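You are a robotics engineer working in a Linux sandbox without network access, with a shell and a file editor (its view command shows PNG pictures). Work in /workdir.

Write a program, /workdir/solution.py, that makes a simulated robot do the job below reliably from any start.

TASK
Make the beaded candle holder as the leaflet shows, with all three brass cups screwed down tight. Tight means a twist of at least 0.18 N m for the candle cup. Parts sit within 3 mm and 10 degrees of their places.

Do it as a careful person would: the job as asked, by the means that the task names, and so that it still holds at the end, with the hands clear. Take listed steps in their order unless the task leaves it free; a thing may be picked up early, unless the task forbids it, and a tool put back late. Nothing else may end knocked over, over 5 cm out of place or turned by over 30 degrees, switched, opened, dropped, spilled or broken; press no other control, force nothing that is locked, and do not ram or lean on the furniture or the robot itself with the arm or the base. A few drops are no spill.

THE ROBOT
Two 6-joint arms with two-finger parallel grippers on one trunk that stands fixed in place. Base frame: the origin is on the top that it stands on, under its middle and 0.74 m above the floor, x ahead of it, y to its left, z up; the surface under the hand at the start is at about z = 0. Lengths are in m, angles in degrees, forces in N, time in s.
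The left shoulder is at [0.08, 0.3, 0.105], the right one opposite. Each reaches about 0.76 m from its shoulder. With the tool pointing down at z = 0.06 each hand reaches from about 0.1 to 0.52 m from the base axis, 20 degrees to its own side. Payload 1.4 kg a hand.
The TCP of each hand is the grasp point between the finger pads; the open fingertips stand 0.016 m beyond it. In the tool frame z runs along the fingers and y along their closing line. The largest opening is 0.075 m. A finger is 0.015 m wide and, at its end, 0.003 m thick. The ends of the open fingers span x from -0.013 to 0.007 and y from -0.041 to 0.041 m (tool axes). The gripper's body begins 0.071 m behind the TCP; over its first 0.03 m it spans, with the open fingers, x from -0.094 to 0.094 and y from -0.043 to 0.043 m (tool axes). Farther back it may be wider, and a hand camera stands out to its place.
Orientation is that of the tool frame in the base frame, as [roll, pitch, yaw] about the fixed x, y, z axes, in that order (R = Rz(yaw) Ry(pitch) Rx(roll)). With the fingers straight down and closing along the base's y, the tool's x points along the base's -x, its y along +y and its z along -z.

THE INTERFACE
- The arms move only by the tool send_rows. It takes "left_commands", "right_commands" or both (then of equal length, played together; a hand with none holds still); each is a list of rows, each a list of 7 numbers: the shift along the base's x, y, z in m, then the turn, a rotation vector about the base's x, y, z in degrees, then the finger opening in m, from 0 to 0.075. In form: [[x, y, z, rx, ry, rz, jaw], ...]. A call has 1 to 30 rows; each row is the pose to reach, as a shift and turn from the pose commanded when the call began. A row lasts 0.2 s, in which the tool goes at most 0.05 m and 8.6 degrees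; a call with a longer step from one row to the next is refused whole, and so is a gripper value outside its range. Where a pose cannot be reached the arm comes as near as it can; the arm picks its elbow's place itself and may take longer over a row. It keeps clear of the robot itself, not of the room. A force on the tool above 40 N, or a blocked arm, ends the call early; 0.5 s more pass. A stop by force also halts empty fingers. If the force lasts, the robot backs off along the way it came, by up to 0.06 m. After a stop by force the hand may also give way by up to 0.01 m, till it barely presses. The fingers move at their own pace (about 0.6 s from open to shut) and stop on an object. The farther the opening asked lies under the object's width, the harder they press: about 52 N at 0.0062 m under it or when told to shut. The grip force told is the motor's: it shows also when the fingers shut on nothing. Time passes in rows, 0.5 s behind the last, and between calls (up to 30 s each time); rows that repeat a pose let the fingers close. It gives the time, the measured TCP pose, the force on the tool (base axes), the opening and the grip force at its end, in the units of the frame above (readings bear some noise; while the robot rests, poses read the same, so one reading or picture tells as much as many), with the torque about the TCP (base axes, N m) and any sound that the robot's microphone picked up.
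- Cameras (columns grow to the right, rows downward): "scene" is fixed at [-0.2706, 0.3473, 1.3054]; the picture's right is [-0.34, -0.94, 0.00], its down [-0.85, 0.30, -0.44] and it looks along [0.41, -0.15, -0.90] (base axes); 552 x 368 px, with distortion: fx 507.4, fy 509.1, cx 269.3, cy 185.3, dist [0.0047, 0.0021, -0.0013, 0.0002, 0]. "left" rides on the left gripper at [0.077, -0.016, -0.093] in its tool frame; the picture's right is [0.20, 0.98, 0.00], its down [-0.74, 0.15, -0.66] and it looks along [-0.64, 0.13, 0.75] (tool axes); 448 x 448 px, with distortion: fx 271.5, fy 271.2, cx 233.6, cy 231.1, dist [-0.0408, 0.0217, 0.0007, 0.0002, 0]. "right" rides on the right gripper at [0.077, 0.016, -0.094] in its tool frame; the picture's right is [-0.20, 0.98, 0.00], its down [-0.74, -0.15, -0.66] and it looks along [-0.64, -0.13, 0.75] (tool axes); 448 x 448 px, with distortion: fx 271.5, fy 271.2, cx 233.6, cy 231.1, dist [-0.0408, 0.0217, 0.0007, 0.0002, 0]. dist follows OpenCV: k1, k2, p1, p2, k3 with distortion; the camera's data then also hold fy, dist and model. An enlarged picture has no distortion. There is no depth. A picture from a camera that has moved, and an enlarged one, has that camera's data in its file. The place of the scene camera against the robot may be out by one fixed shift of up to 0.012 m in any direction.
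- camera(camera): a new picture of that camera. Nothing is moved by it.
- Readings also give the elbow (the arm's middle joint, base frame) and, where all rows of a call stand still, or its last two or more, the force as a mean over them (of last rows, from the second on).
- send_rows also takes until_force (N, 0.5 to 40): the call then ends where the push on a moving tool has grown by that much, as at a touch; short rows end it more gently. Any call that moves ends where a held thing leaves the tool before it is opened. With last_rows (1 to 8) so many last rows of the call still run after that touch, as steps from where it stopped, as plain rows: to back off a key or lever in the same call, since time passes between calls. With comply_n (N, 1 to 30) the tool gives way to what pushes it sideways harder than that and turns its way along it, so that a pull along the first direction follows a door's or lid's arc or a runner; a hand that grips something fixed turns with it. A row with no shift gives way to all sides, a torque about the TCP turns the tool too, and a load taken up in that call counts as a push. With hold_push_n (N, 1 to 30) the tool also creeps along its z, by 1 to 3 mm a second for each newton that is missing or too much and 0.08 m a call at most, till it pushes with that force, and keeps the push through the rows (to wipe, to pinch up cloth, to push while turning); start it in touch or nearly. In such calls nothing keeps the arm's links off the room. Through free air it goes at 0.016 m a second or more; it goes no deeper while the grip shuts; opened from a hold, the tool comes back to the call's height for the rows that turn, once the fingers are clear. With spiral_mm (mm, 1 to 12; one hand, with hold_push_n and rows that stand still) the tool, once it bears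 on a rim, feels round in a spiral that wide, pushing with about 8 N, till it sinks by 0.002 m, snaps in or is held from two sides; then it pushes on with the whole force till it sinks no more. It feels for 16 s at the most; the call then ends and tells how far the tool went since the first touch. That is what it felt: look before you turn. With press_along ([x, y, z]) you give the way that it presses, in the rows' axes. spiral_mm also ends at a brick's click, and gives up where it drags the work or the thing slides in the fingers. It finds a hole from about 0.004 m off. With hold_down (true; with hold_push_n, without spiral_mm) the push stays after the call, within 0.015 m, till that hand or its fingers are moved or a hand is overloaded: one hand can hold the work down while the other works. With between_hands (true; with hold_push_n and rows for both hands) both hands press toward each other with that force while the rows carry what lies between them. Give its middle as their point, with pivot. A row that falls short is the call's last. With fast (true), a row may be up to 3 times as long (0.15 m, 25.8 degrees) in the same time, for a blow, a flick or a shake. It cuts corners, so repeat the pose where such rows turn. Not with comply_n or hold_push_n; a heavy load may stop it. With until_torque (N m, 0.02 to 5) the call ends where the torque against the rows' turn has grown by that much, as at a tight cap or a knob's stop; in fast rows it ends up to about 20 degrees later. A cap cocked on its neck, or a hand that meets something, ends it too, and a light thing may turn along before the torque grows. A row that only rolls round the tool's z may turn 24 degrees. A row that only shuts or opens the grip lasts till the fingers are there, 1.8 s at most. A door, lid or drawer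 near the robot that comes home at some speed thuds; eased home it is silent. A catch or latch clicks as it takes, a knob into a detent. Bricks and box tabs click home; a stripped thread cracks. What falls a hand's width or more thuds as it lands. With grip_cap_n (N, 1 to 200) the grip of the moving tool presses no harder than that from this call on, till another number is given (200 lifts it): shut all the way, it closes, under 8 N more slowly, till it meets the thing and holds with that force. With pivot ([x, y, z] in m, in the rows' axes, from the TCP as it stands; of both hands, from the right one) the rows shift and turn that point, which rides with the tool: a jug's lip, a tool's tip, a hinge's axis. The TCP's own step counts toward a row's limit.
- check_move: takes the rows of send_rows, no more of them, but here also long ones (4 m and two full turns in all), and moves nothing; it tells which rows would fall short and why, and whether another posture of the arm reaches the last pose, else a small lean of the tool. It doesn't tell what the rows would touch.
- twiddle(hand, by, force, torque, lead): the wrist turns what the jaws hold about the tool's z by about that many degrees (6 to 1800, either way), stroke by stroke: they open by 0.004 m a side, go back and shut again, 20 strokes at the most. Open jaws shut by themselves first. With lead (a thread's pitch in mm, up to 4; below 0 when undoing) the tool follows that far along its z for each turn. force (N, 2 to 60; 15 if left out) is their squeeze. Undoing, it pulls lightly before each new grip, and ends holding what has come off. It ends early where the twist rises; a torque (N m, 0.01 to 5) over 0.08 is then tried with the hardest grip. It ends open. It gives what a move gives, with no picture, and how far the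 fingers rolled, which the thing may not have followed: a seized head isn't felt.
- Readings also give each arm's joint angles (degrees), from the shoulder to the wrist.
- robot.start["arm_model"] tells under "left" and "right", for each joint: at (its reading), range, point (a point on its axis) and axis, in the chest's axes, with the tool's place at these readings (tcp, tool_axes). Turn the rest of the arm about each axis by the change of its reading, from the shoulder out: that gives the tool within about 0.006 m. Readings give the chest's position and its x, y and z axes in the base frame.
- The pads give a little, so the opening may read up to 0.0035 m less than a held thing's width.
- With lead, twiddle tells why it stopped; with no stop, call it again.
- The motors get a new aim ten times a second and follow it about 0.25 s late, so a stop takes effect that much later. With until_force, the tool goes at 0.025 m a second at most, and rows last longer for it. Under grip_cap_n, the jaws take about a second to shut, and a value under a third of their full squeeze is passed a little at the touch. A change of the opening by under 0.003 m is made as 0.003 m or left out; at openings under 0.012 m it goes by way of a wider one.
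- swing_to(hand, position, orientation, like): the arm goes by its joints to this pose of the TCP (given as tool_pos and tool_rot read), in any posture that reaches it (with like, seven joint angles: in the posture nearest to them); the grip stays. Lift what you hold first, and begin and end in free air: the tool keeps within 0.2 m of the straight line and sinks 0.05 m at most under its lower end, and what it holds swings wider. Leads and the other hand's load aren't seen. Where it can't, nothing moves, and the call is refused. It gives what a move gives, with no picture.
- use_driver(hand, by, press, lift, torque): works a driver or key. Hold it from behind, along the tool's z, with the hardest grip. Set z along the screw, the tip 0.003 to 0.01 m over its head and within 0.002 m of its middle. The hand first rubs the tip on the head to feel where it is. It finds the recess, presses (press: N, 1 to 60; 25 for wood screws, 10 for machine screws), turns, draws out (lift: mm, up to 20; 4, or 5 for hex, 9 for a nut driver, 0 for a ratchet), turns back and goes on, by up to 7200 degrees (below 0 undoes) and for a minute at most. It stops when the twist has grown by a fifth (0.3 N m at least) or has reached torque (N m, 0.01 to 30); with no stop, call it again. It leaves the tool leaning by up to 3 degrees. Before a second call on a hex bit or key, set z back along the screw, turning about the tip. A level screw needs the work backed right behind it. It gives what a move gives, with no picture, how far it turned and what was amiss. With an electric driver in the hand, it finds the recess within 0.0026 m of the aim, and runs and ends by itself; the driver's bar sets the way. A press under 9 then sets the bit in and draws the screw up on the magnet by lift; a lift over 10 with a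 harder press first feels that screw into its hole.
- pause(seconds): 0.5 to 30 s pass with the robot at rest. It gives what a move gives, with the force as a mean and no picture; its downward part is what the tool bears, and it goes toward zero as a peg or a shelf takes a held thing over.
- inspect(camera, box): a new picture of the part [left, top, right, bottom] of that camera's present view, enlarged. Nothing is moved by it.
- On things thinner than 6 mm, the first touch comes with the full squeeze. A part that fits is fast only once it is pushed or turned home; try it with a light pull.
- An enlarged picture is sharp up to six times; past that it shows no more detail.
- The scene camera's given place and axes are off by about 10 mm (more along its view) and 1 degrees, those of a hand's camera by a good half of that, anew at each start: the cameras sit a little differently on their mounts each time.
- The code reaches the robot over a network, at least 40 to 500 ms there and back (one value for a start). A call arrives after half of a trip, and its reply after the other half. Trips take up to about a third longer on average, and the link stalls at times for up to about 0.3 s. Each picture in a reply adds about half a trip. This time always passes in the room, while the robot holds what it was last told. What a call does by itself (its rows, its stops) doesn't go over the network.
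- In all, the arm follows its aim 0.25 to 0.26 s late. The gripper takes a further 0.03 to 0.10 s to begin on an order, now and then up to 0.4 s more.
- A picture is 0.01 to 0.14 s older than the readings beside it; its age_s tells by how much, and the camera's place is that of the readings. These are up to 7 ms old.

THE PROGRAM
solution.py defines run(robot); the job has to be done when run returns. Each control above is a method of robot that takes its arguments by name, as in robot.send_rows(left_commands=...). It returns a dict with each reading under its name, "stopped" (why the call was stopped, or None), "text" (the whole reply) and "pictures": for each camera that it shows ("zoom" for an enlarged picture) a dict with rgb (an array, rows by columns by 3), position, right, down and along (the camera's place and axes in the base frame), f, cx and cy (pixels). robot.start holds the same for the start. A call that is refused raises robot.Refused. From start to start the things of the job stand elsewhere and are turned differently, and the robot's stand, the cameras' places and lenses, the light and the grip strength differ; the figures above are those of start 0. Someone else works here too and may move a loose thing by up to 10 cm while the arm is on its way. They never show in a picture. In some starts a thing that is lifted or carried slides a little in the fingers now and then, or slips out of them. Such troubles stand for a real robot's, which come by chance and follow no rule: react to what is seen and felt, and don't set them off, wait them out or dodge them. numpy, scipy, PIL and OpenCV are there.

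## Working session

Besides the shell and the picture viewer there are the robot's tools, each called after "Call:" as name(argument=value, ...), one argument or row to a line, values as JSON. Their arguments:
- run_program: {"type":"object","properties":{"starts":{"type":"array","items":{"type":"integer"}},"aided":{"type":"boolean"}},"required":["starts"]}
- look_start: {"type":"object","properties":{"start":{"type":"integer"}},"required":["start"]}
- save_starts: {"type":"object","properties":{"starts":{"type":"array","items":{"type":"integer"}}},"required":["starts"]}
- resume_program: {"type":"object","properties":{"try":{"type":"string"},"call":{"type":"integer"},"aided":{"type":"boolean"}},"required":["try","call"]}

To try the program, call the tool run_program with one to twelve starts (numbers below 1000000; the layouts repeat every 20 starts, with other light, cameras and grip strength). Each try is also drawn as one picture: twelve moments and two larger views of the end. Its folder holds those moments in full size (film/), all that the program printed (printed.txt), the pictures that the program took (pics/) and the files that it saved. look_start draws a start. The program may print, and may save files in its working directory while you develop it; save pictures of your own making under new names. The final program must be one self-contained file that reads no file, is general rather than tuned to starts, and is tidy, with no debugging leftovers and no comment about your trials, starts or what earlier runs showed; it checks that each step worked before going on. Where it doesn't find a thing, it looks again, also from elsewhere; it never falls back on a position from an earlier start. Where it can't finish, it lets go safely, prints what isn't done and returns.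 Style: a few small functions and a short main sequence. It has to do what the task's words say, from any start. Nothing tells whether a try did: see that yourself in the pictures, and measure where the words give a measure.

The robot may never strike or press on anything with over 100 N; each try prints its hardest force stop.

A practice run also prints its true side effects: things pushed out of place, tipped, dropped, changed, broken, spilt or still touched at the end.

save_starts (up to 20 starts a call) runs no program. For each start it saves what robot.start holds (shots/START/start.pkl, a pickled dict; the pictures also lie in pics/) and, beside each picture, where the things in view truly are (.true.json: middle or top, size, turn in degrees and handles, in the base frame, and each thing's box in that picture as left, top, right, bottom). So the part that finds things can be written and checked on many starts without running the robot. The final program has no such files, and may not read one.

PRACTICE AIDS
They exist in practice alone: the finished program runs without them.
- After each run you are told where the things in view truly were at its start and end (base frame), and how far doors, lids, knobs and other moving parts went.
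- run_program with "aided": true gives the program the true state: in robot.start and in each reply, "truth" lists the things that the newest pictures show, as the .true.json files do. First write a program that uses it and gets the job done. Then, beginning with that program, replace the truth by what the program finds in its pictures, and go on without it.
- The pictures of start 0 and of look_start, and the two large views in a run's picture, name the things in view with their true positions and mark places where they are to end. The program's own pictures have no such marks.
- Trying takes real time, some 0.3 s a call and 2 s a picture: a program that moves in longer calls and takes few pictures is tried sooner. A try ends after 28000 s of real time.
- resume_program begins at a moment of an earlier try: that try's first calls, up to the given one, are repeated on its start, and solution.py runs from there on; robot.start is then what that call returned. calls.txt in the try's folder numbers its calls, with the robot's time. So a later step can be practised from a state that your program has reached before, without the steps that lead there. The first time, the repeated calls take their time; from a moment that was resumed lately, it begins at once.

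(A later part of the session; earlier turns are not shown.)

```bash
cd /workdir && ls && wc -l src/*.py dev/*.py && cat src/10_base.py
```

```text
__pycache__
dev
pics
runs
shots
solution.py
src
start0
  303 src/10_base.py
  224 src/20_calib.py
  181 src/25_parts.py
  113 src/30_bench.py
   61 src/35_find.py
   61 src/40_survey.py
   34 src/50_plan.py
   29 dev/e1.py
   43 dev/e2.py
   19 dev/e3.py
   34 dev/e4.py
    7 dev/e5.py
    9 dev/e6.py
   36 dev/e7.py
   30 dev/kin.py
   70 dev/lib.py
   13 dev/mont.py
   30 dev/off.py
   10 dev/t1.py
   55 dev/t10.py
   12 dev/t11.py
    5 dev/t12.py
    6 dev/t13.py
   24 dev/t14.py
   24 dev/t15.py
   41 dev/t16.py
   47 dev/t17.py
   11 dev/t18.py
   15 dev/t2.py
   94 dev/t3.py
   17 dev/t4.py
   50 dev/t5.py
   29 dev/t6.py
   13 dev/t7.py
   21 dev/t8.py
   18 dev/t9.py
   34 dev/wrap.py
   46 dev/x.py
 1869 total
"""Makes the beaded candle holder: threads ten beads onto three rods and screws on three cups.

Lengths are in m, angles in degrees. A pose is a 4 x 4 matrix.
"""
import itertools

import cv2
import numpy as np
from scipy.optimize import least_squares

X, Y, Z = np.eye(3)


class Trouble(Exception):
    """A step did not work."""


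# ---------------------------------------------------------------- geometry

def unit(v):
    return v / (np.linalg.norm(v, axis=-1, keepdims=True) + 1e-12)


def turn(degrees):
    """Pose that turns by a rotation vector."""
    pose = np.eye(4)
    pose[:3, :3] = cv2.Rodrigues(np.radians(np.asarray(degrees, float)))[0]
    return pose


def shift(by):
    pose = np.eye(4)
    pose[:3, 3] = by
    return pose


def rotation_vector(pose):
    return np.degrees(cv2.Rodrigues(np.ascontiguousarray(pose[:3, :3]))[0].ravel())


def apply(pose, points):
    return np.asarray(points) @ pose[:3, :3].T + pose[:3, 3]


def inverse(pose):
    return np.linalg.inv(pose)


def bearing(v):
    return np.degrees(np.arctan2(v[1], v[0]))


def angle_between(a, b):
    return np.degrees(np.arccos(np.clip(unit(a) @ unit(b), -1, 1)))


def gap(a, b):
    """Distance between the origins of two poses."""
    return np.linalg.norm(a[:3, 3] - b[:3, 3])


def beyond(points, half):
    """How far points lie outside a box about the origin."""
    return (abs(points) - half).max(-1)


def between(a, b, share):
    """Pose part of the way from a to b."""
    pose = turn(rotation_vector(b @ inverse(a)) * share) @ a
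    pose[:3, 3] = a[:3, 3] + (b[:3, 3] - a[:3, 3]) * share
    return pose


def attitude(heading, lean):
    """Fingers down, then leaning ahead by lean, the camera behind them."""
    return turn(Z * heading) @ turn(Y * (180 - lean))


# ---------------------------------------------------------------- kinematics

SHOULDER = {"left": np.array([0.06, 0.3, 0.0]), "right": np.array([0.06, -0.3, 0.0])}
LINKS = [((0.02, 0, 0.105), Y, 0), ((0, 0, 0.264), Y, -90), ((0.245, 0, 0.06), Y, -90), ((0, 0, -0.074), X, 0)]
WRIST_TO_TCP = np.array([0.044, 0, 0.1662])
JOINT_RANGE = np.array([[-140, 140], [-88, 118], [2, 175], [-88, 88], [-88, 88], [-118, 118]])


def forward(q):
    """Tool pose, from the arm's own base, for six joint angles."""
    pose = turn(Z * q[0])
    for angle, (link, axis, zero) in zip(q[1:], LINKS):
        pose = pose @ shift(link) @ turn(axis * (angle + zero))
    return pose @ turn(Y * 180) @ turn(Z * q[5]) @ shift(WRIST_TO_TCP)


def backward(pose):
    """Joint angles for a tool pose given from the arm's own base; NaN beyond its reach."""
    wrist = apply(pose, -WRIST_TO_TCP)
    swing = bearing(wrist)
    local = turn(Z * -swing) @ pose
    side = np.degrees(np.arcsin(np.clip(local[1, 2], -1, 1)))
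    lean = np.arctan2(local[0, 2], -local[2, 2])
    rest = inverse(turn(Y * -np.degrees(lean)) @ turn(X * side) @ turn(Y * 180)) @ local
    out = np.hypot(*wrist[:2]) - 0.02 - 0.074 * np.sin(lean)
    up = wrist[2] - 0.105 + 0.074 * np.cos(lean)
    a, b, c = 0.264, np.hypot(0.245, 0.06), np.hypot(out, up)
    if not 0.05 < c < a + b - 0.002:
        return np.full(6, np.nan)
    shoulder = np.degrees(np.arctan2(out, up) - np.arccos((a * a + c * c - b * b) / (2 * a * c)))
    elbow = 180 - np.degrees(np.arccos((a * a + b * b - c * c) / (2 * a * b)) - np.arctan2(0.06, 0.245))
    return np.array([swing, shoulder, elbow, 180 - shoulder - elbow - np.degrees(lean), side, bearing(rest[:2, 0])])


def joint_room(q):
    """Degrees left to the nearest joint limit."""
    room = np.minimum(q - JOINT_RANGE[:, 0], JOINT_RANGE[:, 1] - q).min()
    return -90.0 if np.isnan(room) else room


# ---------------------------------------------------------------- pictures

class View:
    """A picture from a hand camera, with the arm's posture at that moment."""

    def __init__(self, arm, picture):
        self.arm, self.q, self.opening = arm, arm.joints(), arm.opening()
        self.rgb = picture["rgb"].astype(np.float32)
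        self.focal = np.array([picture["f"], picture.get("fy", picture["f"])])
        self.middle = np.array([picture["cx"], picture["cy"]])
        self.dist = np.array(picture.get("dist", np.zeros(5)), float)
        given = shift(picture["position"])
        given[:3, :3] = np.column_stack([picture["right"], picture["down"], picture["along"]])
        self.given_mount = inverse(arm.read_pose()) @ given

    def mount(self):
        """The camera's pose on the tool."""
        return shift(self.arm.error[11:14]) @ self.given_mount @ turn(self.arm.error[14:17])

    def tool(self):
        return self.arm.pose_at(self.q)

    def camera(self):
        return self.tool() @ self.mount()

    def project(self, points, camera=None):
        """Pixels of points; those outside the lens's field land far off the picture."""
        local = apply(inverse(self.camera() if camera is None else camera), points)
        xy = np.clip(local[..., :2] / np.maximum(local[..., 2:], 1e-4), -3, 3)
        k1, k2, p1, p2, _ = self.dist
        r2 = (xy ** 2).sum(-1, keepdims=True)
        xy = xy * (1 + k1 * r2 + k2 * r2 ** 2 + 2 * (xy @ [p2, p1])[..., None]) + r2 * [p2, p1]
        return xy * self.focal + self.middle

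    def ray(self, pixel):
        lens = np.array([[self.focal[0], 0, self.middle[0]], [0, self.focal[1], self.middle[1]], [0, 0, 1]])
        xy = cv2.undistortPoints(np.array([[pixel]], float), lens, self.dist).ravel()
        return self.camera()[:3, :3] @ unit(np.append(xy, 1))

    def on_level(self, pixel, height):
        """Where the ray through a pixel meets a level plane."""
        eye, ray = self.camera()[:3, 3], self.ray(pixel)
        return eye + ray * (height - eye[2]) / min(ray[2], -1e-3)

    def open_sight(self, margin=0.002):
        """Mask of the pixels that the hand itself does not hide."""
        mask = np.ones(self.rgb.shape[:2], np.uint8)
        for piece in hand_outline(self.opening, margin):
            cv2.fillConvexPoly(mask, cv2.convexHull(self.project(piece, self.mount()).astype(np.int32)), 0)
        return cv2.erode(mask, np.ones((7, 7)), borderValue=0).astype(np.float32)


def sample(image, pixels):
    """Values of an image at an array of pixel positions; 0 outside."""
    grid = np.asarray(pixels, np.float32).reshape(len(pixels), -1, 2)
    values = cv2.remap(image, grid[..., 0], grid[..., 1], cv2.INTER_LINEAR)
    return values.reshape(np.shape(pixels)[:-1] + image.shape[2:])


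def blur(image, sigma):
    return cv2.GaussianBlur(image, (0, 0), sigma)


def tint(view, weights):
    """A colour difference relative to the brightness."""
    rgb = blur(view.rgb, 0.8)
    return (rgb @ np.float32(weights)) / (rgb.mean(2) + 10)


GREEN, YELLOW = (-0.5, 1, -0.5), (0.7, 0.3, -1)

# Cross sections of a finger: z, least x, thickness.
FINGER = [(0.016, -0.005, 0.003), (-0.005, -0.025, 0.008), (-0.03, -0.046, 0.019), (-0.048, -0.094, 0.04),
          (-0.062, -0.098, 0.04)]
FINGER_EDGE = 0.007


def hand_outline(opening, margin):
    """Corner points of convex pieces that make up the fingers and the palm, in the tool frame."""
    pieces = [np.array(list(itertools.product((-0.098, 0.01), (-0.07, 0.07), (-0.058, -0.09))))]
    for side, pair in itertools.product((-1, 1), zip(FINGER, FINGER[1:])):
        pieces.append(np.array([(x, side * (opening / 2 + y), z + margin) for z, least, thick in pair
                                for x in (least - margin, FINGER_EDGE + margin) for y in (-margin, thick + margin)]))
    return pieces


# ---------------------------------------------------------------- an arm

WIDE = 0.075
SWING_PLAY = 0.11  # the first joint trails its motor by this much


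class Arm:
    """One arm, driven in true poses. Its error holds the joint offsets (6), the shift (3) and tilt (2)
    of its base, and the shift (3) and turn (3) of the camera on its mount."""

    def __init__(self, robot, hand):
        self.robot, self.hand, self.reply = robot, hand, robot.start
        self.error, self.swing = np.zeros(17), 0.0
        self.jaw = min(self.opening(), WIDE)

    def opening(self):
        return self.reply[self.hand + "_opening"]

    def force(self):
        return np.array(self.reply[self.hand + "_wrist_force"])

    def read_pose(self):
        roll, pitch, yaw = self.reply[self.hand + "_tool_rot"]
        return shift(self.reply[self.hand + "_tool_pos"]) @ turn(Z * yaw) @ turn(Y * pitch) @ turn(X * roll)

    def joints(self):
        q = backward(shift(-SHOULDER[self.hand]) @ self.read_pose())
        q[0] = self.swing = np.clip(self.swing, q[0] - SWING_PLAY, q[0] + SWING_PLAY)
        return q

    def base(self):
        return shift(SHOULDER[self.hand] + self.error[6:9]) @ turn([*self.error[9:11], 0])

    def pose_at(self, q):
        return self.base() @ forward(q + self.error[:6])

    def joints_for(self, pose):
        return backward(inverse(self.base()) @ pose) - self.error[:6]

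    def pose(self):
        return self.pose_at(self.joints())

    def look(self, box=None):
        if box is None:
            return View(self, self.robot.camera(camera=self.hand)["pictures"][self.hand])
        return View(self, self.robot.inspect(camera=self.hand, box=box)["pictures"]["zoom"])

    def send(self, rows, **options):
        self.reply = self.robot.send_rows(**{self.hand + "_commands": np.asarray(rows).tolist()}, **options)
        return self.reply["stopped"]

    def play(self, postures, **options):
        """Goes through postures, one a row. Tells why it was stopped, if it was."""
        origin = shift(SHOULDER[self.hand]) @ forward(self.joints())
        for first in range(0, len(postures), 20):
            poses = [shift(SHOULDER[self.hand]) @ forward(q) for q in postures[first:first + 20]]
            rows = [[*(pose - origin)[:3, 3], *rotation_vector(pose @ inverse(origin)), self.jaw] for pose in poses]
            stopped = self.send(rows, **options)
            if stopped:
                return stopped
            origin = poses[-1]

    def steps(self, start, goal, stride):
        a, b = self.pose_at(start), self.pose_at(goal)
        count = max(gap(a, b) / stride, np.linalg.norm(rotation_vector(b @ inverse(a))) / 6,
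                    abs(goal - start).max() / 6, 1)
        return np.linspace(0, 1, int(np.ceil(count)) + 1)[1:]

    def line(self, start, pose, stride=0.015):
        """Postures along a straight line from the posture start."""
        goal = self.joints_for(pose)
        if joint_room(goal) < -5:
            return [goal]
        return [self.joints_for(between(self.pose_at(start), pose, s)) for s in self.steps(start, goal, stride)]

    def arc(self, start, goal, stride=0.025):
        """Postures that turn all joints evenly."""
        return [start + (goal - start) * s for s in self.steps(start, goal, stride)]

    def glide(self, pose, stride=0.015, **options):
        postures = self.line(self.joints(), pose, stride)
        if min(map(joint_room, postures)) < -1:
            raise Trouble("a pose is out of reach")
        return self.play(postures + postures[-1:], **options)

    def settle(self, pose, within=0.0006, tries=5):
        """Goes to a pose and takes out what friction and sag leave over."""
        for _ in range(tries):
            if gap(self.pose(), pose) < within and abs(rotation_vector(pose @ inverse(self.pose()))).max() < 0.5:
                break
            self.glide(pose)

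    def set_jaw(self, jaw, force=200):
        self.jaw = jaw
        self.send([[0, 0, 0, 0, 0, 0, jaw]] * 4, grip_cap_n=force)

    def polar(self, swing, reach, height, lean, twist=0):
        """Pose by its direction and distance from the arm's base."""
        return self.base() @ turn(Z * swing) @ shift([reach, 0, height]) @ attitude(twist, lean)
```

```bash
cd /workdir && cat src/20_calib.py src/25_parts.py
```

```text
# ---------------------------------------------------------------- the foot, and calibrating on it

BOARD_TOP, FOOT_TOP = 0.012, 0.032
FOOT_HALF, FELT_HALF, BOARD_HALF = np.array([0.0375, 0.13]), np.array([0.127, 0.307]), np.array([0.13, 0.31])
RODS = np.array([[0, 0.09, 0.095], [0, 0, 0.116], [0, -0.09, 0.161]])  # tips: short, middle, long
ROD_RADIUS = 0.003
FINGERTIP = np.array([0.006, 0.00165, 0.015])  # the corner that is uppermost in the hand's picture
ERROR_SPREAD = np.array([1, 1, 1.5, 4, 1.5, 4, 0.02, 0.02, 0.01, 1, 1, 0.007, 0.007, 0.007, 0.6, 0.6, 0.6])


def level_pose(place):
    """Pose of something flat on the table, from its x, y and turn."""
    return shift([place[0], place[1], 0]) @ turn(Z * place[2])


def rectangle(half, height, spacing):
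    """Points round a rectangle, their outward directions and their distance from the nearest corner."""
    points, outward = [], []
    for axis, side in itertools.product((0, 1), (-1, 1)):
        for along in np.arange(-half[1 - axis] + 0.006, half[1 - axis] - 0.005, spacing):
            points.append(np.roll([side * half[axis], along], axis).tolist() + [height])
            outward.append(side * np.eye(3)[axis])
    return np.array(points), np.array(outward)


def across(view, camera, points, along, toward):
    """Pixels of points on edges that run along given directions, and the edges' normals in the picture."""
    pixels = view.project(points, camera)
    normals = unit(view.project(points + along * 1e-3, camera) - pixels)[:, ::-1] * [-1, 1]
    side = ((view.project(points + toward * 1e-3, camera) - pixels) * normals).sum(1)
    return pixels, normals * np.where(side < 0, -1, 1)[:, None]


def profile(image, pixels, normals, offsets):
    """An image's values at offsets along each normal."""
    return sample(image, pixels[:, None] + normals[:, None] * np.atleast_2d(offsets)[..., None])


def colour_step(view, pixels, normals, width=2.0):
    """How far along each normal the colour is halfway from one side's to the other's."""
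    colours = profile(view.rgb, pixels, normals, np.linspace(-width, width, 17))
    before, after = colours[:, :3].mean(1, keepdims=True), colours[:, -3:].mean(1, keepdims=True)
    share = ((colours - before) * (after - before)).sum(2) / (((after - before) ** 2).sum(2) + 1e-6)
    return (0.5 - np.clip(share, -0.2, 1.2).mean(1)) * 2.125 * width


class Marks:
    """Points of a thing (in its own frame) and the lines in a picture on which they were found."""

    def __init__(self, view, points, pixels, normals, found):
        self.view, self.points, self.pixels, self.normals = view, points[found], pixels[found], normals[found]

    def misfit(self, pose, camera):
        return ((self.view.project(apply(pose, self.points), camera) - self.pixels) * self.normals).sum(1)


def best_offsets(score, offsets, least):
    best = score.argmax(1)
    return offsets[best, None], (score.max(1) > least) & (best > 0) & (best < len(offsets) - 1)


def felt_marks(view, pose, points, to_felt, reach):
    """Finds where the green felt begins along the given edges."""
    to_felt = to_felt @ pose[:3, :3].T
    pixels, normals = across(view, view.camera(), apply(pose, points), np.cross(Z, to_felt), to_felt)
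    offsets, green = np.arange(-reach, reach + 0.1, 0.25), tint(view, GREEN)
    rise = profile(green, pixels, normals, offsets + 1.5) - profile(green, pixels, normals, offsets - 1.5)
    offset, found = best_offsets(rise * (profile(green, pixels, normals, offsets + 3) > 0.05), offsets, 0.04)
    pixels = pixels + normals * offset
    pixels += normals * colour_step(view, pixels, normals)[:, None]
    return Marks(view, points, pixels, normals, found & (sample(view.open_sight(), pixels) > 0.99))


def foot_marks(view, pose, reach):
    points, outward = rectangle(FOOT_HALF, FOOT_TOP - 0.0005, 0.006)
    facing = ((apply(inverse(pose), view.camera()[:3, 3]) - points) * outward).sum(1) > 0
    points[facing] += Z * (BOARD_TOP + 0.002 - FOOT_TOP) - outward[facing] * 0.0008
    return felt_marks(view, pose, points, outward, reach)


def board_marks(view, pose, reach):
    points, outward = rectangle(FELT_HALF, BOARD_TOP, 0.015)
    return felt_marks(view, pose, points, -outward, reach)


def rod_marks(view, pose, reach, covered=(FOOT_TOP,) * 3):
    """Finds the middle of the rods above the heights up to which they are covered."""
    points = np.array([[x, y, z] for (x, y, tip), low in zip(RODS, covered)
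                       for z in np.arange(tip - 0.002, low + 0.002, -0.003)]).reshape(-1, 3)
    world, camera = apply(pose, points), view.camera()
    pixels, normals = across(view, camera, world, Z, camera[:3, 0])
    half = np.linalg.norm(view.project(world + unit(np.cross(Z, world - camera[:3, 3])) * ROD_RADIUS) - pixels, axis=1)
    half, offsets, yellow = half[:, None], np.arange(-reach, reach + 0.1, 0.25), tint(view, YELLOW)
    sides = [profile(yellow, pixels, normals * s, s * offsets + half - 1.2)
             - profile(yellow, pixels, normals * s, s * offsets + half + 1.2) for s in (-1, 1)]
    offset, found = best_offsets(sides[0] + sides[1] - abs(sides[0] - sides[1]) / 2, offsets, 0.25)
    pixels = pixels + normals * offset
    pixels += normals * sum(colour_step(view, pixels + s * normals * half, normals, 1.6) for s in (-1, 1))[:, None] / 2
    return Marks(view, points, pixels, normals, found & (sample(view.open_sight(), pixels) > 0.99))


CELL = 0.002
PLAN = np.stack(np.meshgrid(np.arange(0.04, 0.66, CELL), np.arange(-0.4, 0.72, CELL), indexing="ij"), -1)


def from_above(views, heights, rate, sight=lambda view: view.open_sight(0.008)):
    """A plan of the table: the mean of what rate makes of each picture, near pictures counting most."""
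    points, total, count = np.dstack([PLAN, heights + np.zeros(PLAN.shape[:2])]), 0, 0.05
    for view in views:
        pixels = view.project(points)
        weight = (sample(sight(view), pixels) > 0.99) * 0.1 / ((points - view.camera()[:3, 3]) ** 2).sum(-1)
        total, count = total + weight[..., None] * np.atleast_3d(sample(rate(view), pixels)), count + weight[..., None]
    return np.float32(total / count)


def best_place(plan, pattern, turns, near=None, within=0.05):
    """The score and the x, y and turn at which a plan is highest in the first zone of a pattern
    and lowest in the others."""
    grid, best = np.stack(np.meshgrid(*[np.arange(-130, 131) * CELL] * 2, indexing="ij"), -1), (0, None)
    for angle in turns:
        high, *lows = (zone / zone.sum() for zone in pattern(grid @ turn(Z * angle)[:2, :2]))
        score = cv2.filter2D(plan, -1, np.float32(high - np.mean(lows, axis=0)), borderType=cv2.BORDER_CONSTANT)
        if near is not None:
            score *= np.linalg.norm(PLAN - near[:2], axis=-1) < within
        cell = np.unravel_index(score.argmax(), score.shape)
        best = max(best, (score[cell], np.array([*PLAN[cell], angle])), key=lambda entry: entry[0])
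    return best


def spot_foot(views, turns=range(-12, 13, 3), near=None, within=0.05):
    """Rough place of the foot: a gap of its size in the felt."""
    def pattern(grid):
        outside = beyond(grid, FOOT_HALF)
        return (outside > 0.004) & (outside < 0.03), outside < 0

    felt = from_above(views, (BOARD_TOP + FOOT_TOP) / 2, lambda view: np.clip(tint(view, GREEN) / 0.04 - 1.3, -1, 1))
    score, place = best_place(felt, pattern, turns, near, within)
    return place if score > 0.9 else None


def fingertip_marks(arm):
    """Opens the fingers in steps and finds their tips as what is darker than in the other pictures."""
    views = []
    for jaw in (0.016, 0.038, 0.06):
        arm.set_jaw(jaw)
        views.append(arm.look([120, 110, 350, 340]))
    return fingertips_in(views)


def fingertips_in(views):
    greys = [blur(view.rgb.mean(2), 0.8) for view in views]
    behind, found = np.max(greys, axis=0), []
    for view, grey in zip(views, greys):
        dark = cv2.morphologyEx(np.uint8(grey < 0.78 * behind), cv2.MORPH_OPEN, np.ones((3, 3)))
        points = (FINGERTIP + Y * view.opening / 2) * [[1, -1, 1], [1, 1, 1]]
        guess = view.project(points, view.mount())
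        upward = unit(view.project(points.mean(0) + Z * 0.002, view.mount()) - guess.mean(0))
        count, labels, stats, _ = cv2.connectedComponentsWithStats(dark)
        tips = []
        for label in (n for n in range(1, count) if stats[n, cv2.CC_STAT_AREA] > 300):
            pixels = np.argwhere(labels == label)[:, ::-1]
            height = pixels @ upward
            tips.append(pixels[height > height.max() - 2.5].mean(0) + upward)
        pairs = [np.array(pair) for pair in itertools.permutations(tips, 2)
                 if np.linalg.norm(pair[1] - pair[0] - guess[1] + guess[0]) < 0.15 * np.ptp(guess[:, 0]) + 3]
        if pairs:
            found.append((view, points, min(pairs, key=lambda pair: np.linalg.norm(pair - guess))))
    return found


def robust_fit(misfit, start, spread, tolerance, begin=None, steps=6):
    """Least squares that discounts stray marks and keeps each value near its start by its spread."""
    x, unit_step = (start if begin is None else begin) - start, np.eye(len(start)) * 1e-3
    x = x / spread
    for _ in range(steps):
        here = misfit(start + x * spread)
        slope = np.column_stack([(misfit(start + (x + d) * spread) - here) / 1e-3 for d in unit_step])
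        weight = 1 / (tolerance ** 2 + here ** 2)
        change = np.linalg.solve(slope.T @ (slope * weight[:, None]) + np.eye(len(x)), -slope.T @ (weight * here) - x)
        x += change
        if abs(change).max() < 1e-3:
            break
    return start + x * spread


def calibrate(arms, views, tips, foot):
    """Fits the errors of the arms, and the places of the foot and the board, to all the pictures."""
    def unpack(values):
        for arm, error in zip(arms, values[6:].reshape(-1, 17)):
            arm.error = error
        return level_pose(values[:3]), level_pose(values[:3] + values[3:6])

    def misfit(values, marks):
        poses = unpack(values)
        parts = [3 * (view.project(points, view.mount()) - pixels).ravel() for view, points, pixels in tips]
        for view, things in marks:
            camera = view.camera()
            parts += [found.misfit(poses[which], camera) for which, found in things]
        return np.concatenate(parts)

    start = np.concatenate([foot, np.zeros(3 + 17 * len(arms))])
    spread = np.concatenate([[0.1, 0.1, 10, 0.01, 0.01, 2], *[ERROR_SPREAD] * len(arms)])
    values = robust_fit(lambda v: misfit(v, []), start, spread, 5)
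    marks = [(view, [(0, rough_foot_marks(view, foot))]) for view in views]
    for tolerance, reach in ((12, 12), (8, 7), (4, 4), (3, 2.5), (3, 0)):
        values = robust_fit(lambda v: misfit(v, marks), start, spread, tolerance, begin=values)
        foot_pose, board_pose = unpack(values)
        if reach:
            marks = [(view, [(0, foot_marks(view, foot_pose, reach)), (0, rod_marks(view, foot_pose, reach)),
                             (1, board_marks(view, board_pose, reach))]) for view in views]
    left = misfit(values, marks)
    return foot_pose, board_pose, len(left), np.median(abs(left))


def rough_foot_marks(view, foot):
    """Marks on the foot's outline, wherever near the given place this one picture shows it."""
    place = spot_foot([view], near=foot, within=0.07)
    points, outward = rectangle(FOOT_HALF, FOOT_TOP, 0.02)
    pose = level_pose(foot if place is None else place)
    outward = outward @ pose[:3, :3].T
    pixels, normals = across(view, view.camera(), apply(pose, points), np.cross(Z, outward), outward)
    return Marks(view, points, pixels, normals, (sample(view.open_sight(), pixels) > 0.99) & (place is not None))


# ---------------------------------------------------------------- the parts, and fitting them to a picture

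def rings(outline, count=40):
    """Points on circles about the z axis, given by their radii and heights."""
    angles = np.arange(count) * 2 * np.pi / count
    return np.array([(r * np.cos(a), r * np.sin(a), z) for r, z in outline for a in angles])


class Kind:
    """A sort of part: round about its z axis, with its origin half way up. It consists of convex pieces,
    the top one first, and shows rims (radius, height). Its colour is a mean and a spread of colour_code."""

    def __init__(self, name, pieces, rims, colour, grip_width, grip_height, pad):
        self.name, self.pieces, self.rims, self.colour = name, [rings(p) for p in pieces], rims, np.array(colour)
        self.grip_width, self.grip_height, self.pad = grip_width, grip_height, np.array(pad)
        self.points = np.vstack(self.pieces)
        self.radius, self.height = self.points[:, 0].max(), np.ptp(self.points[:, 2])
        self.bulk = np.linalg.norm(self.points, axis=1).max()

    def grip(self, lean):
        """The tool's pose on the part."""
        return shift(Z * self.grip_height) @ attitude(0, lean) @ shift(-self.pad)


HOLE = [(0.0047, 0), (0.0037, 0.001)]  # radius and depth of the two ends of its chamfer


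def bead(name, radius, face, height, colour, levels=np.sin(np.linspace(-np.pi / 2, np.pi / 2, 13))):
    outline = [(np.sqrt(radius ** 2 - (radius ** 2 - face ** 2) * s ** 2), s * height / 2) for s in levels]
    return Kind(name, [outline], [(r, side * (height / 2 - depth)) for side in (-1, 1) for r, depth in HOLE], colour,
                2 * radius, 0, (0, 0, max(0.007, 0.019 - 0.4 * height)))


KINDS = LARGE, SMALL, DISC, ROUND, FACETED, CUP = (
    bead("large bead", 0.019, 0.0094, 0.033, [(0.17, 0.23, 0), (0.1, 0.12, 0.6)]),
    bead("small bead", 0.013, 0.0076, 0.021, [(0.5, 0.45, -0.2), (0.16, 0.22, 0.7)]),
    bead("disc bead", 0.018, 0.0135, 0.016, [(-0.02, -0.02, 0.55), (0.09, 0.09, 0.25)]),
    bead("round bead", 0.015, 0.0075, 0.026, [(-0.8, -0.08, -0.2), (0.28, 0.12, 0.7)]),
    bead("faceted bead", 0.0156, 0.0086, 0.024, [(-0.03, -0.12, -0.9), (0.09, 0.1, 0.45)], (-1, -0.4, 0.4, 1)),
    Kind("candle cup", [[(0.0131, 0.018), (0.0131, -0.004)], [(0.0215, -0.004), (0.0215, -0.006)],
                        [(0.008, -0.006), (0.008, -0.018)]], [(0.0131, 0.018), (0.0111, 0.018)],
         [(0.22, 0.9, -0.5), (0.18, 0.42, 1)], 0.026, 0.012, (-0.002, 0, 0.007)))


class Part:
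    def __init__(self, kind, pose):
        self.kind, self.pose = kind, pose


def pointing(axis):
    """A turn that takes the z axis to the given one."""
    return turn(Z * bearing(axis)) @ turn(Y * angle_between(Z, axis))


def tilt_of(pose):
    return angle_between(pose[:3, 2], Z)


def loop_marks(points, pixels, spacing):
    """Evenly spaced points along a closed convex line in a picture, with its outward normals."""
    closed = np.vstack([np.hstack([points, pixels])] * 2)[:len(points) + 1]
    way = np.append(0, np.cumsum(np.linalg.norm(np.diff(closed[:, 3:], axis=0), axis=1)))
    stops = np.arange(spacing / 2, way[-1], spacing)
    leg = np.searchsorted(way, stops) - 1
    step = closed[leg + 1] - closed[leg]
    marks = closed[leg] + step * ((stops - way[leg]) / (way[leg + 1] - way[leg]))[:, None]
    normals = unit(step[:, :2:-1] * [1, -1])
    return marks[:, :3], normals * np.sign(((marks[:, 3:] - pixels.mean(0)) * normals).sum(1))[:, None]


def crossing(tensors, normals):
    """By how much the picture changes more along each normal than across it."""
    xx, xy, yy = np.moveaxis(tensors, -1, 0)
    nx, ny = normals[:, :1], normals[:, 1:]
    along = np.maximum(xx * nx * nx + 2 * xy * nx * ny + yy * ny * ny, 0)
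    return np.sqrt(along) - np.sqrt(np.maximum(xx + yy - along, 0))


class Sight:
    """A picture made ready for fitting parts to its edges. Poses are given in the tool's frame."""

    def __init__(self, view):
        self.view, self.mount = view, view.mount()
        rgb = blur(view.rgb, 0.9)
        gx, gy = (cv2.Sobel(rgb, cv2.CV_32F, *order) / 8 / (blur(rgb, 4) + 15) for order in ((1, 0), (0, 1)))
        self.tensor = np.dstack([(gx * gx).mean(2), (gx * gy).mean(2), (gy * gy).mean(2)])
        self.coarse = blur(self.tensor, view.focal[0] / 400)

    def pixels(self, pose, points):
        return self.view.project(apply(pose, points), self.mount)

    def scale(self, pose):
        """Pixels to a metre at the part."""
        return self.view.focal[0] / gap(pose, self.mount)

    def edges(self, kind, pose):
        """Points on the edges that a part shows, and the edges' normals in the picture."""
        eye, spacing = apply(inverse(pose), self.mount[:3, 3]), 0.002 * self.scale(pose)
        found, nearer = [], []
        for piece in kind.pieces[::1 if eye[2] > 0 else -1]:
            pixels = self.pixels(pose, piece)
            hull = cv2.convexHull(np.float32(pixels), returnPoints=False).ravel()
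            points, normals = loop_marks(piece[hull], pixels[hull], spacing)
            pixels, free = self.pixels(pose, points), np.ones(len(points), bool)
            for their_pixels, their_normals in nearer:
                free &= ((pixels[:, None] - their_pixels) * their_normals).sum(2).max(1) > spacing / 4
            nearer.append((pixels, normals))
            found.append((points[free], normals[free]))
        for radius, z in kind.rims:
            if (eye[2] - z) * np.sign(z) > 0.1 * np.linalg.norm(eye):
                points = rings([(radius, z)], 24)
                found.append(loop_marks(points, self.pixels(pose, points), spacing * (0.5 + 40 * radius)))
        points, normals = map(np.vstack, zip(*found))
        shown = ~self.behind_finger(apply(pose, points))
        return points[shown], normals[shown]

    def behind_finger(self, points):
        eye, hidden = self.mount[:3, 3], False
        for x in (FINGER_EDGE, 0, -0.01, -0.02):
            share = np.minimum((x - eye[0]) / (points[:, :1] - eye[0]), 1)
            x, y, z = (eye + (points - eye) * share).T
            beyond_face = abs(y) - self.view.opening / 2
            hidden |= (x < FINGER_EDGE + 1e-4) & (z < 0.017 + np.minimum(0, x + 0.005)) & (beyond_face > 0)\
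                & (beyond_face < 0.004 + 0.35 * (0.016 - z))
        return hidden

    def strength(self, pixels, normals, offsets):
        """How clearly an edge runs across each normal at the offsets along it."""
        return crossing(profile(self.tensor, pixels, normals, offsets), normals)

    def marks(self, kind, pose, reach):
        """The clearest edge within reach of each of the part's edge points."""
        points, normals = self.edges(kind, pose)
        pixels, reach = self.pixels(pose, points), max(reach * self.scale(pose), 1.5)
        offsets = np.linspace(-reach, reach, 2 * int(reach * 1.5) + 3)
        strength = self.strength(pixels, normals, offsets)
        best = (np.sqrt(np.maximum(strength, 0)) * (1 - 0.5 * (offsets / reach) ** 2))[:, 1:-1].argmax(1) + 1
        before, peak, after = (strength[np.arange(len(best)), best + n] for n in (-1, 0, 1))
        finer = np.clip((after - before) / (2 * np.maximum(2 * peak - before - after, 1e-6)), -1, 1)
        pixels = pixels + normals * (offsets[best] + finer * (offsets[1] - offsets[0]))[:, None]
        return Marks(self.view, points, pixels, normals, peak > 0.006)

    def fit(self, kind, start, spread, reaches):
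        """Moves a pose, by about its spread in x, y, z and about x and y, till the edges agree."""
        def moved(values):
            return start @ shift(values[:3]) @ turn([*values[3:], 0])

        values = np.zeros(5)
        for reach in reaches:
            marks, scale = self.marks(kind, moved(values), reach), self.scale(start)
            if len(marks.points) > 8:
                values = robust_fit(lambda v: marks.misfit(moved(v), self.mount) / scale, np.zeros(5), spread,
                                    max(reach / 3, 0.4 / scale), begin=values, steps=2)
        return moved(values)

    def slide(self, kind, pose, span):
        """Slides a pose across the line of sight to where its edges agree best. Gives that agreement too."""
        points, normals = self.edges(kind, pose)
        step = np.linspace(-span, span, 2 * int(span / 0.001) + 1)
        shifts = np.stack(np.meshgrid(step, step), -1).reshape(-1, 2)
        pixels = self.pixels(pose, points)[:, None] + shifts * self.scale(pose)
        agreement = (np.minimum(crossing(sample(self.coarse, pixels), normals) / 0.02, 1) - 0.3).sum(0)
        best = agreement.argmax()
        return agreement[best], shift(self.mount[:3, :2] @ shifts[best]) @ pose

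    def evidence(self, kind, pose):
        """How clearly each of the part's edge points lies on an edge, from 0 to 1."""
        points, normals = self.edges(kind, pose)
        slack = max(0.5, 0.0002 * self.scale(pose))
        strength = self.strength(self.pixels(pose, points), normals, [-slack, 0, slack]).max(1)
        return np.clip(strength / 0.03, 0, 1)

    def search(self, kind, guesses, span, spread):
        """The pose that fits best, starting from several guesses, and the share of its edges that are seen."""
        rough = sorted((self.slide(kind, guess, span) for guess in guesses), key=lambda entry: -entry[0])
        poses = [self.fit(kind, pose, spread, (0.002, 0.0015, 0.001, 0.0006)) for _, pose in rough[:10]]
        best = max(poses, key=lambda pose: (self.evidence(kind, pose) - 0.4).sum())
        best = self.fit(kind, best, spread, (0.0006, 0.0005))
        return best, self.evidence(kind, best).sum() / max(len(self.edges(kind, best)[0]), 30)
```

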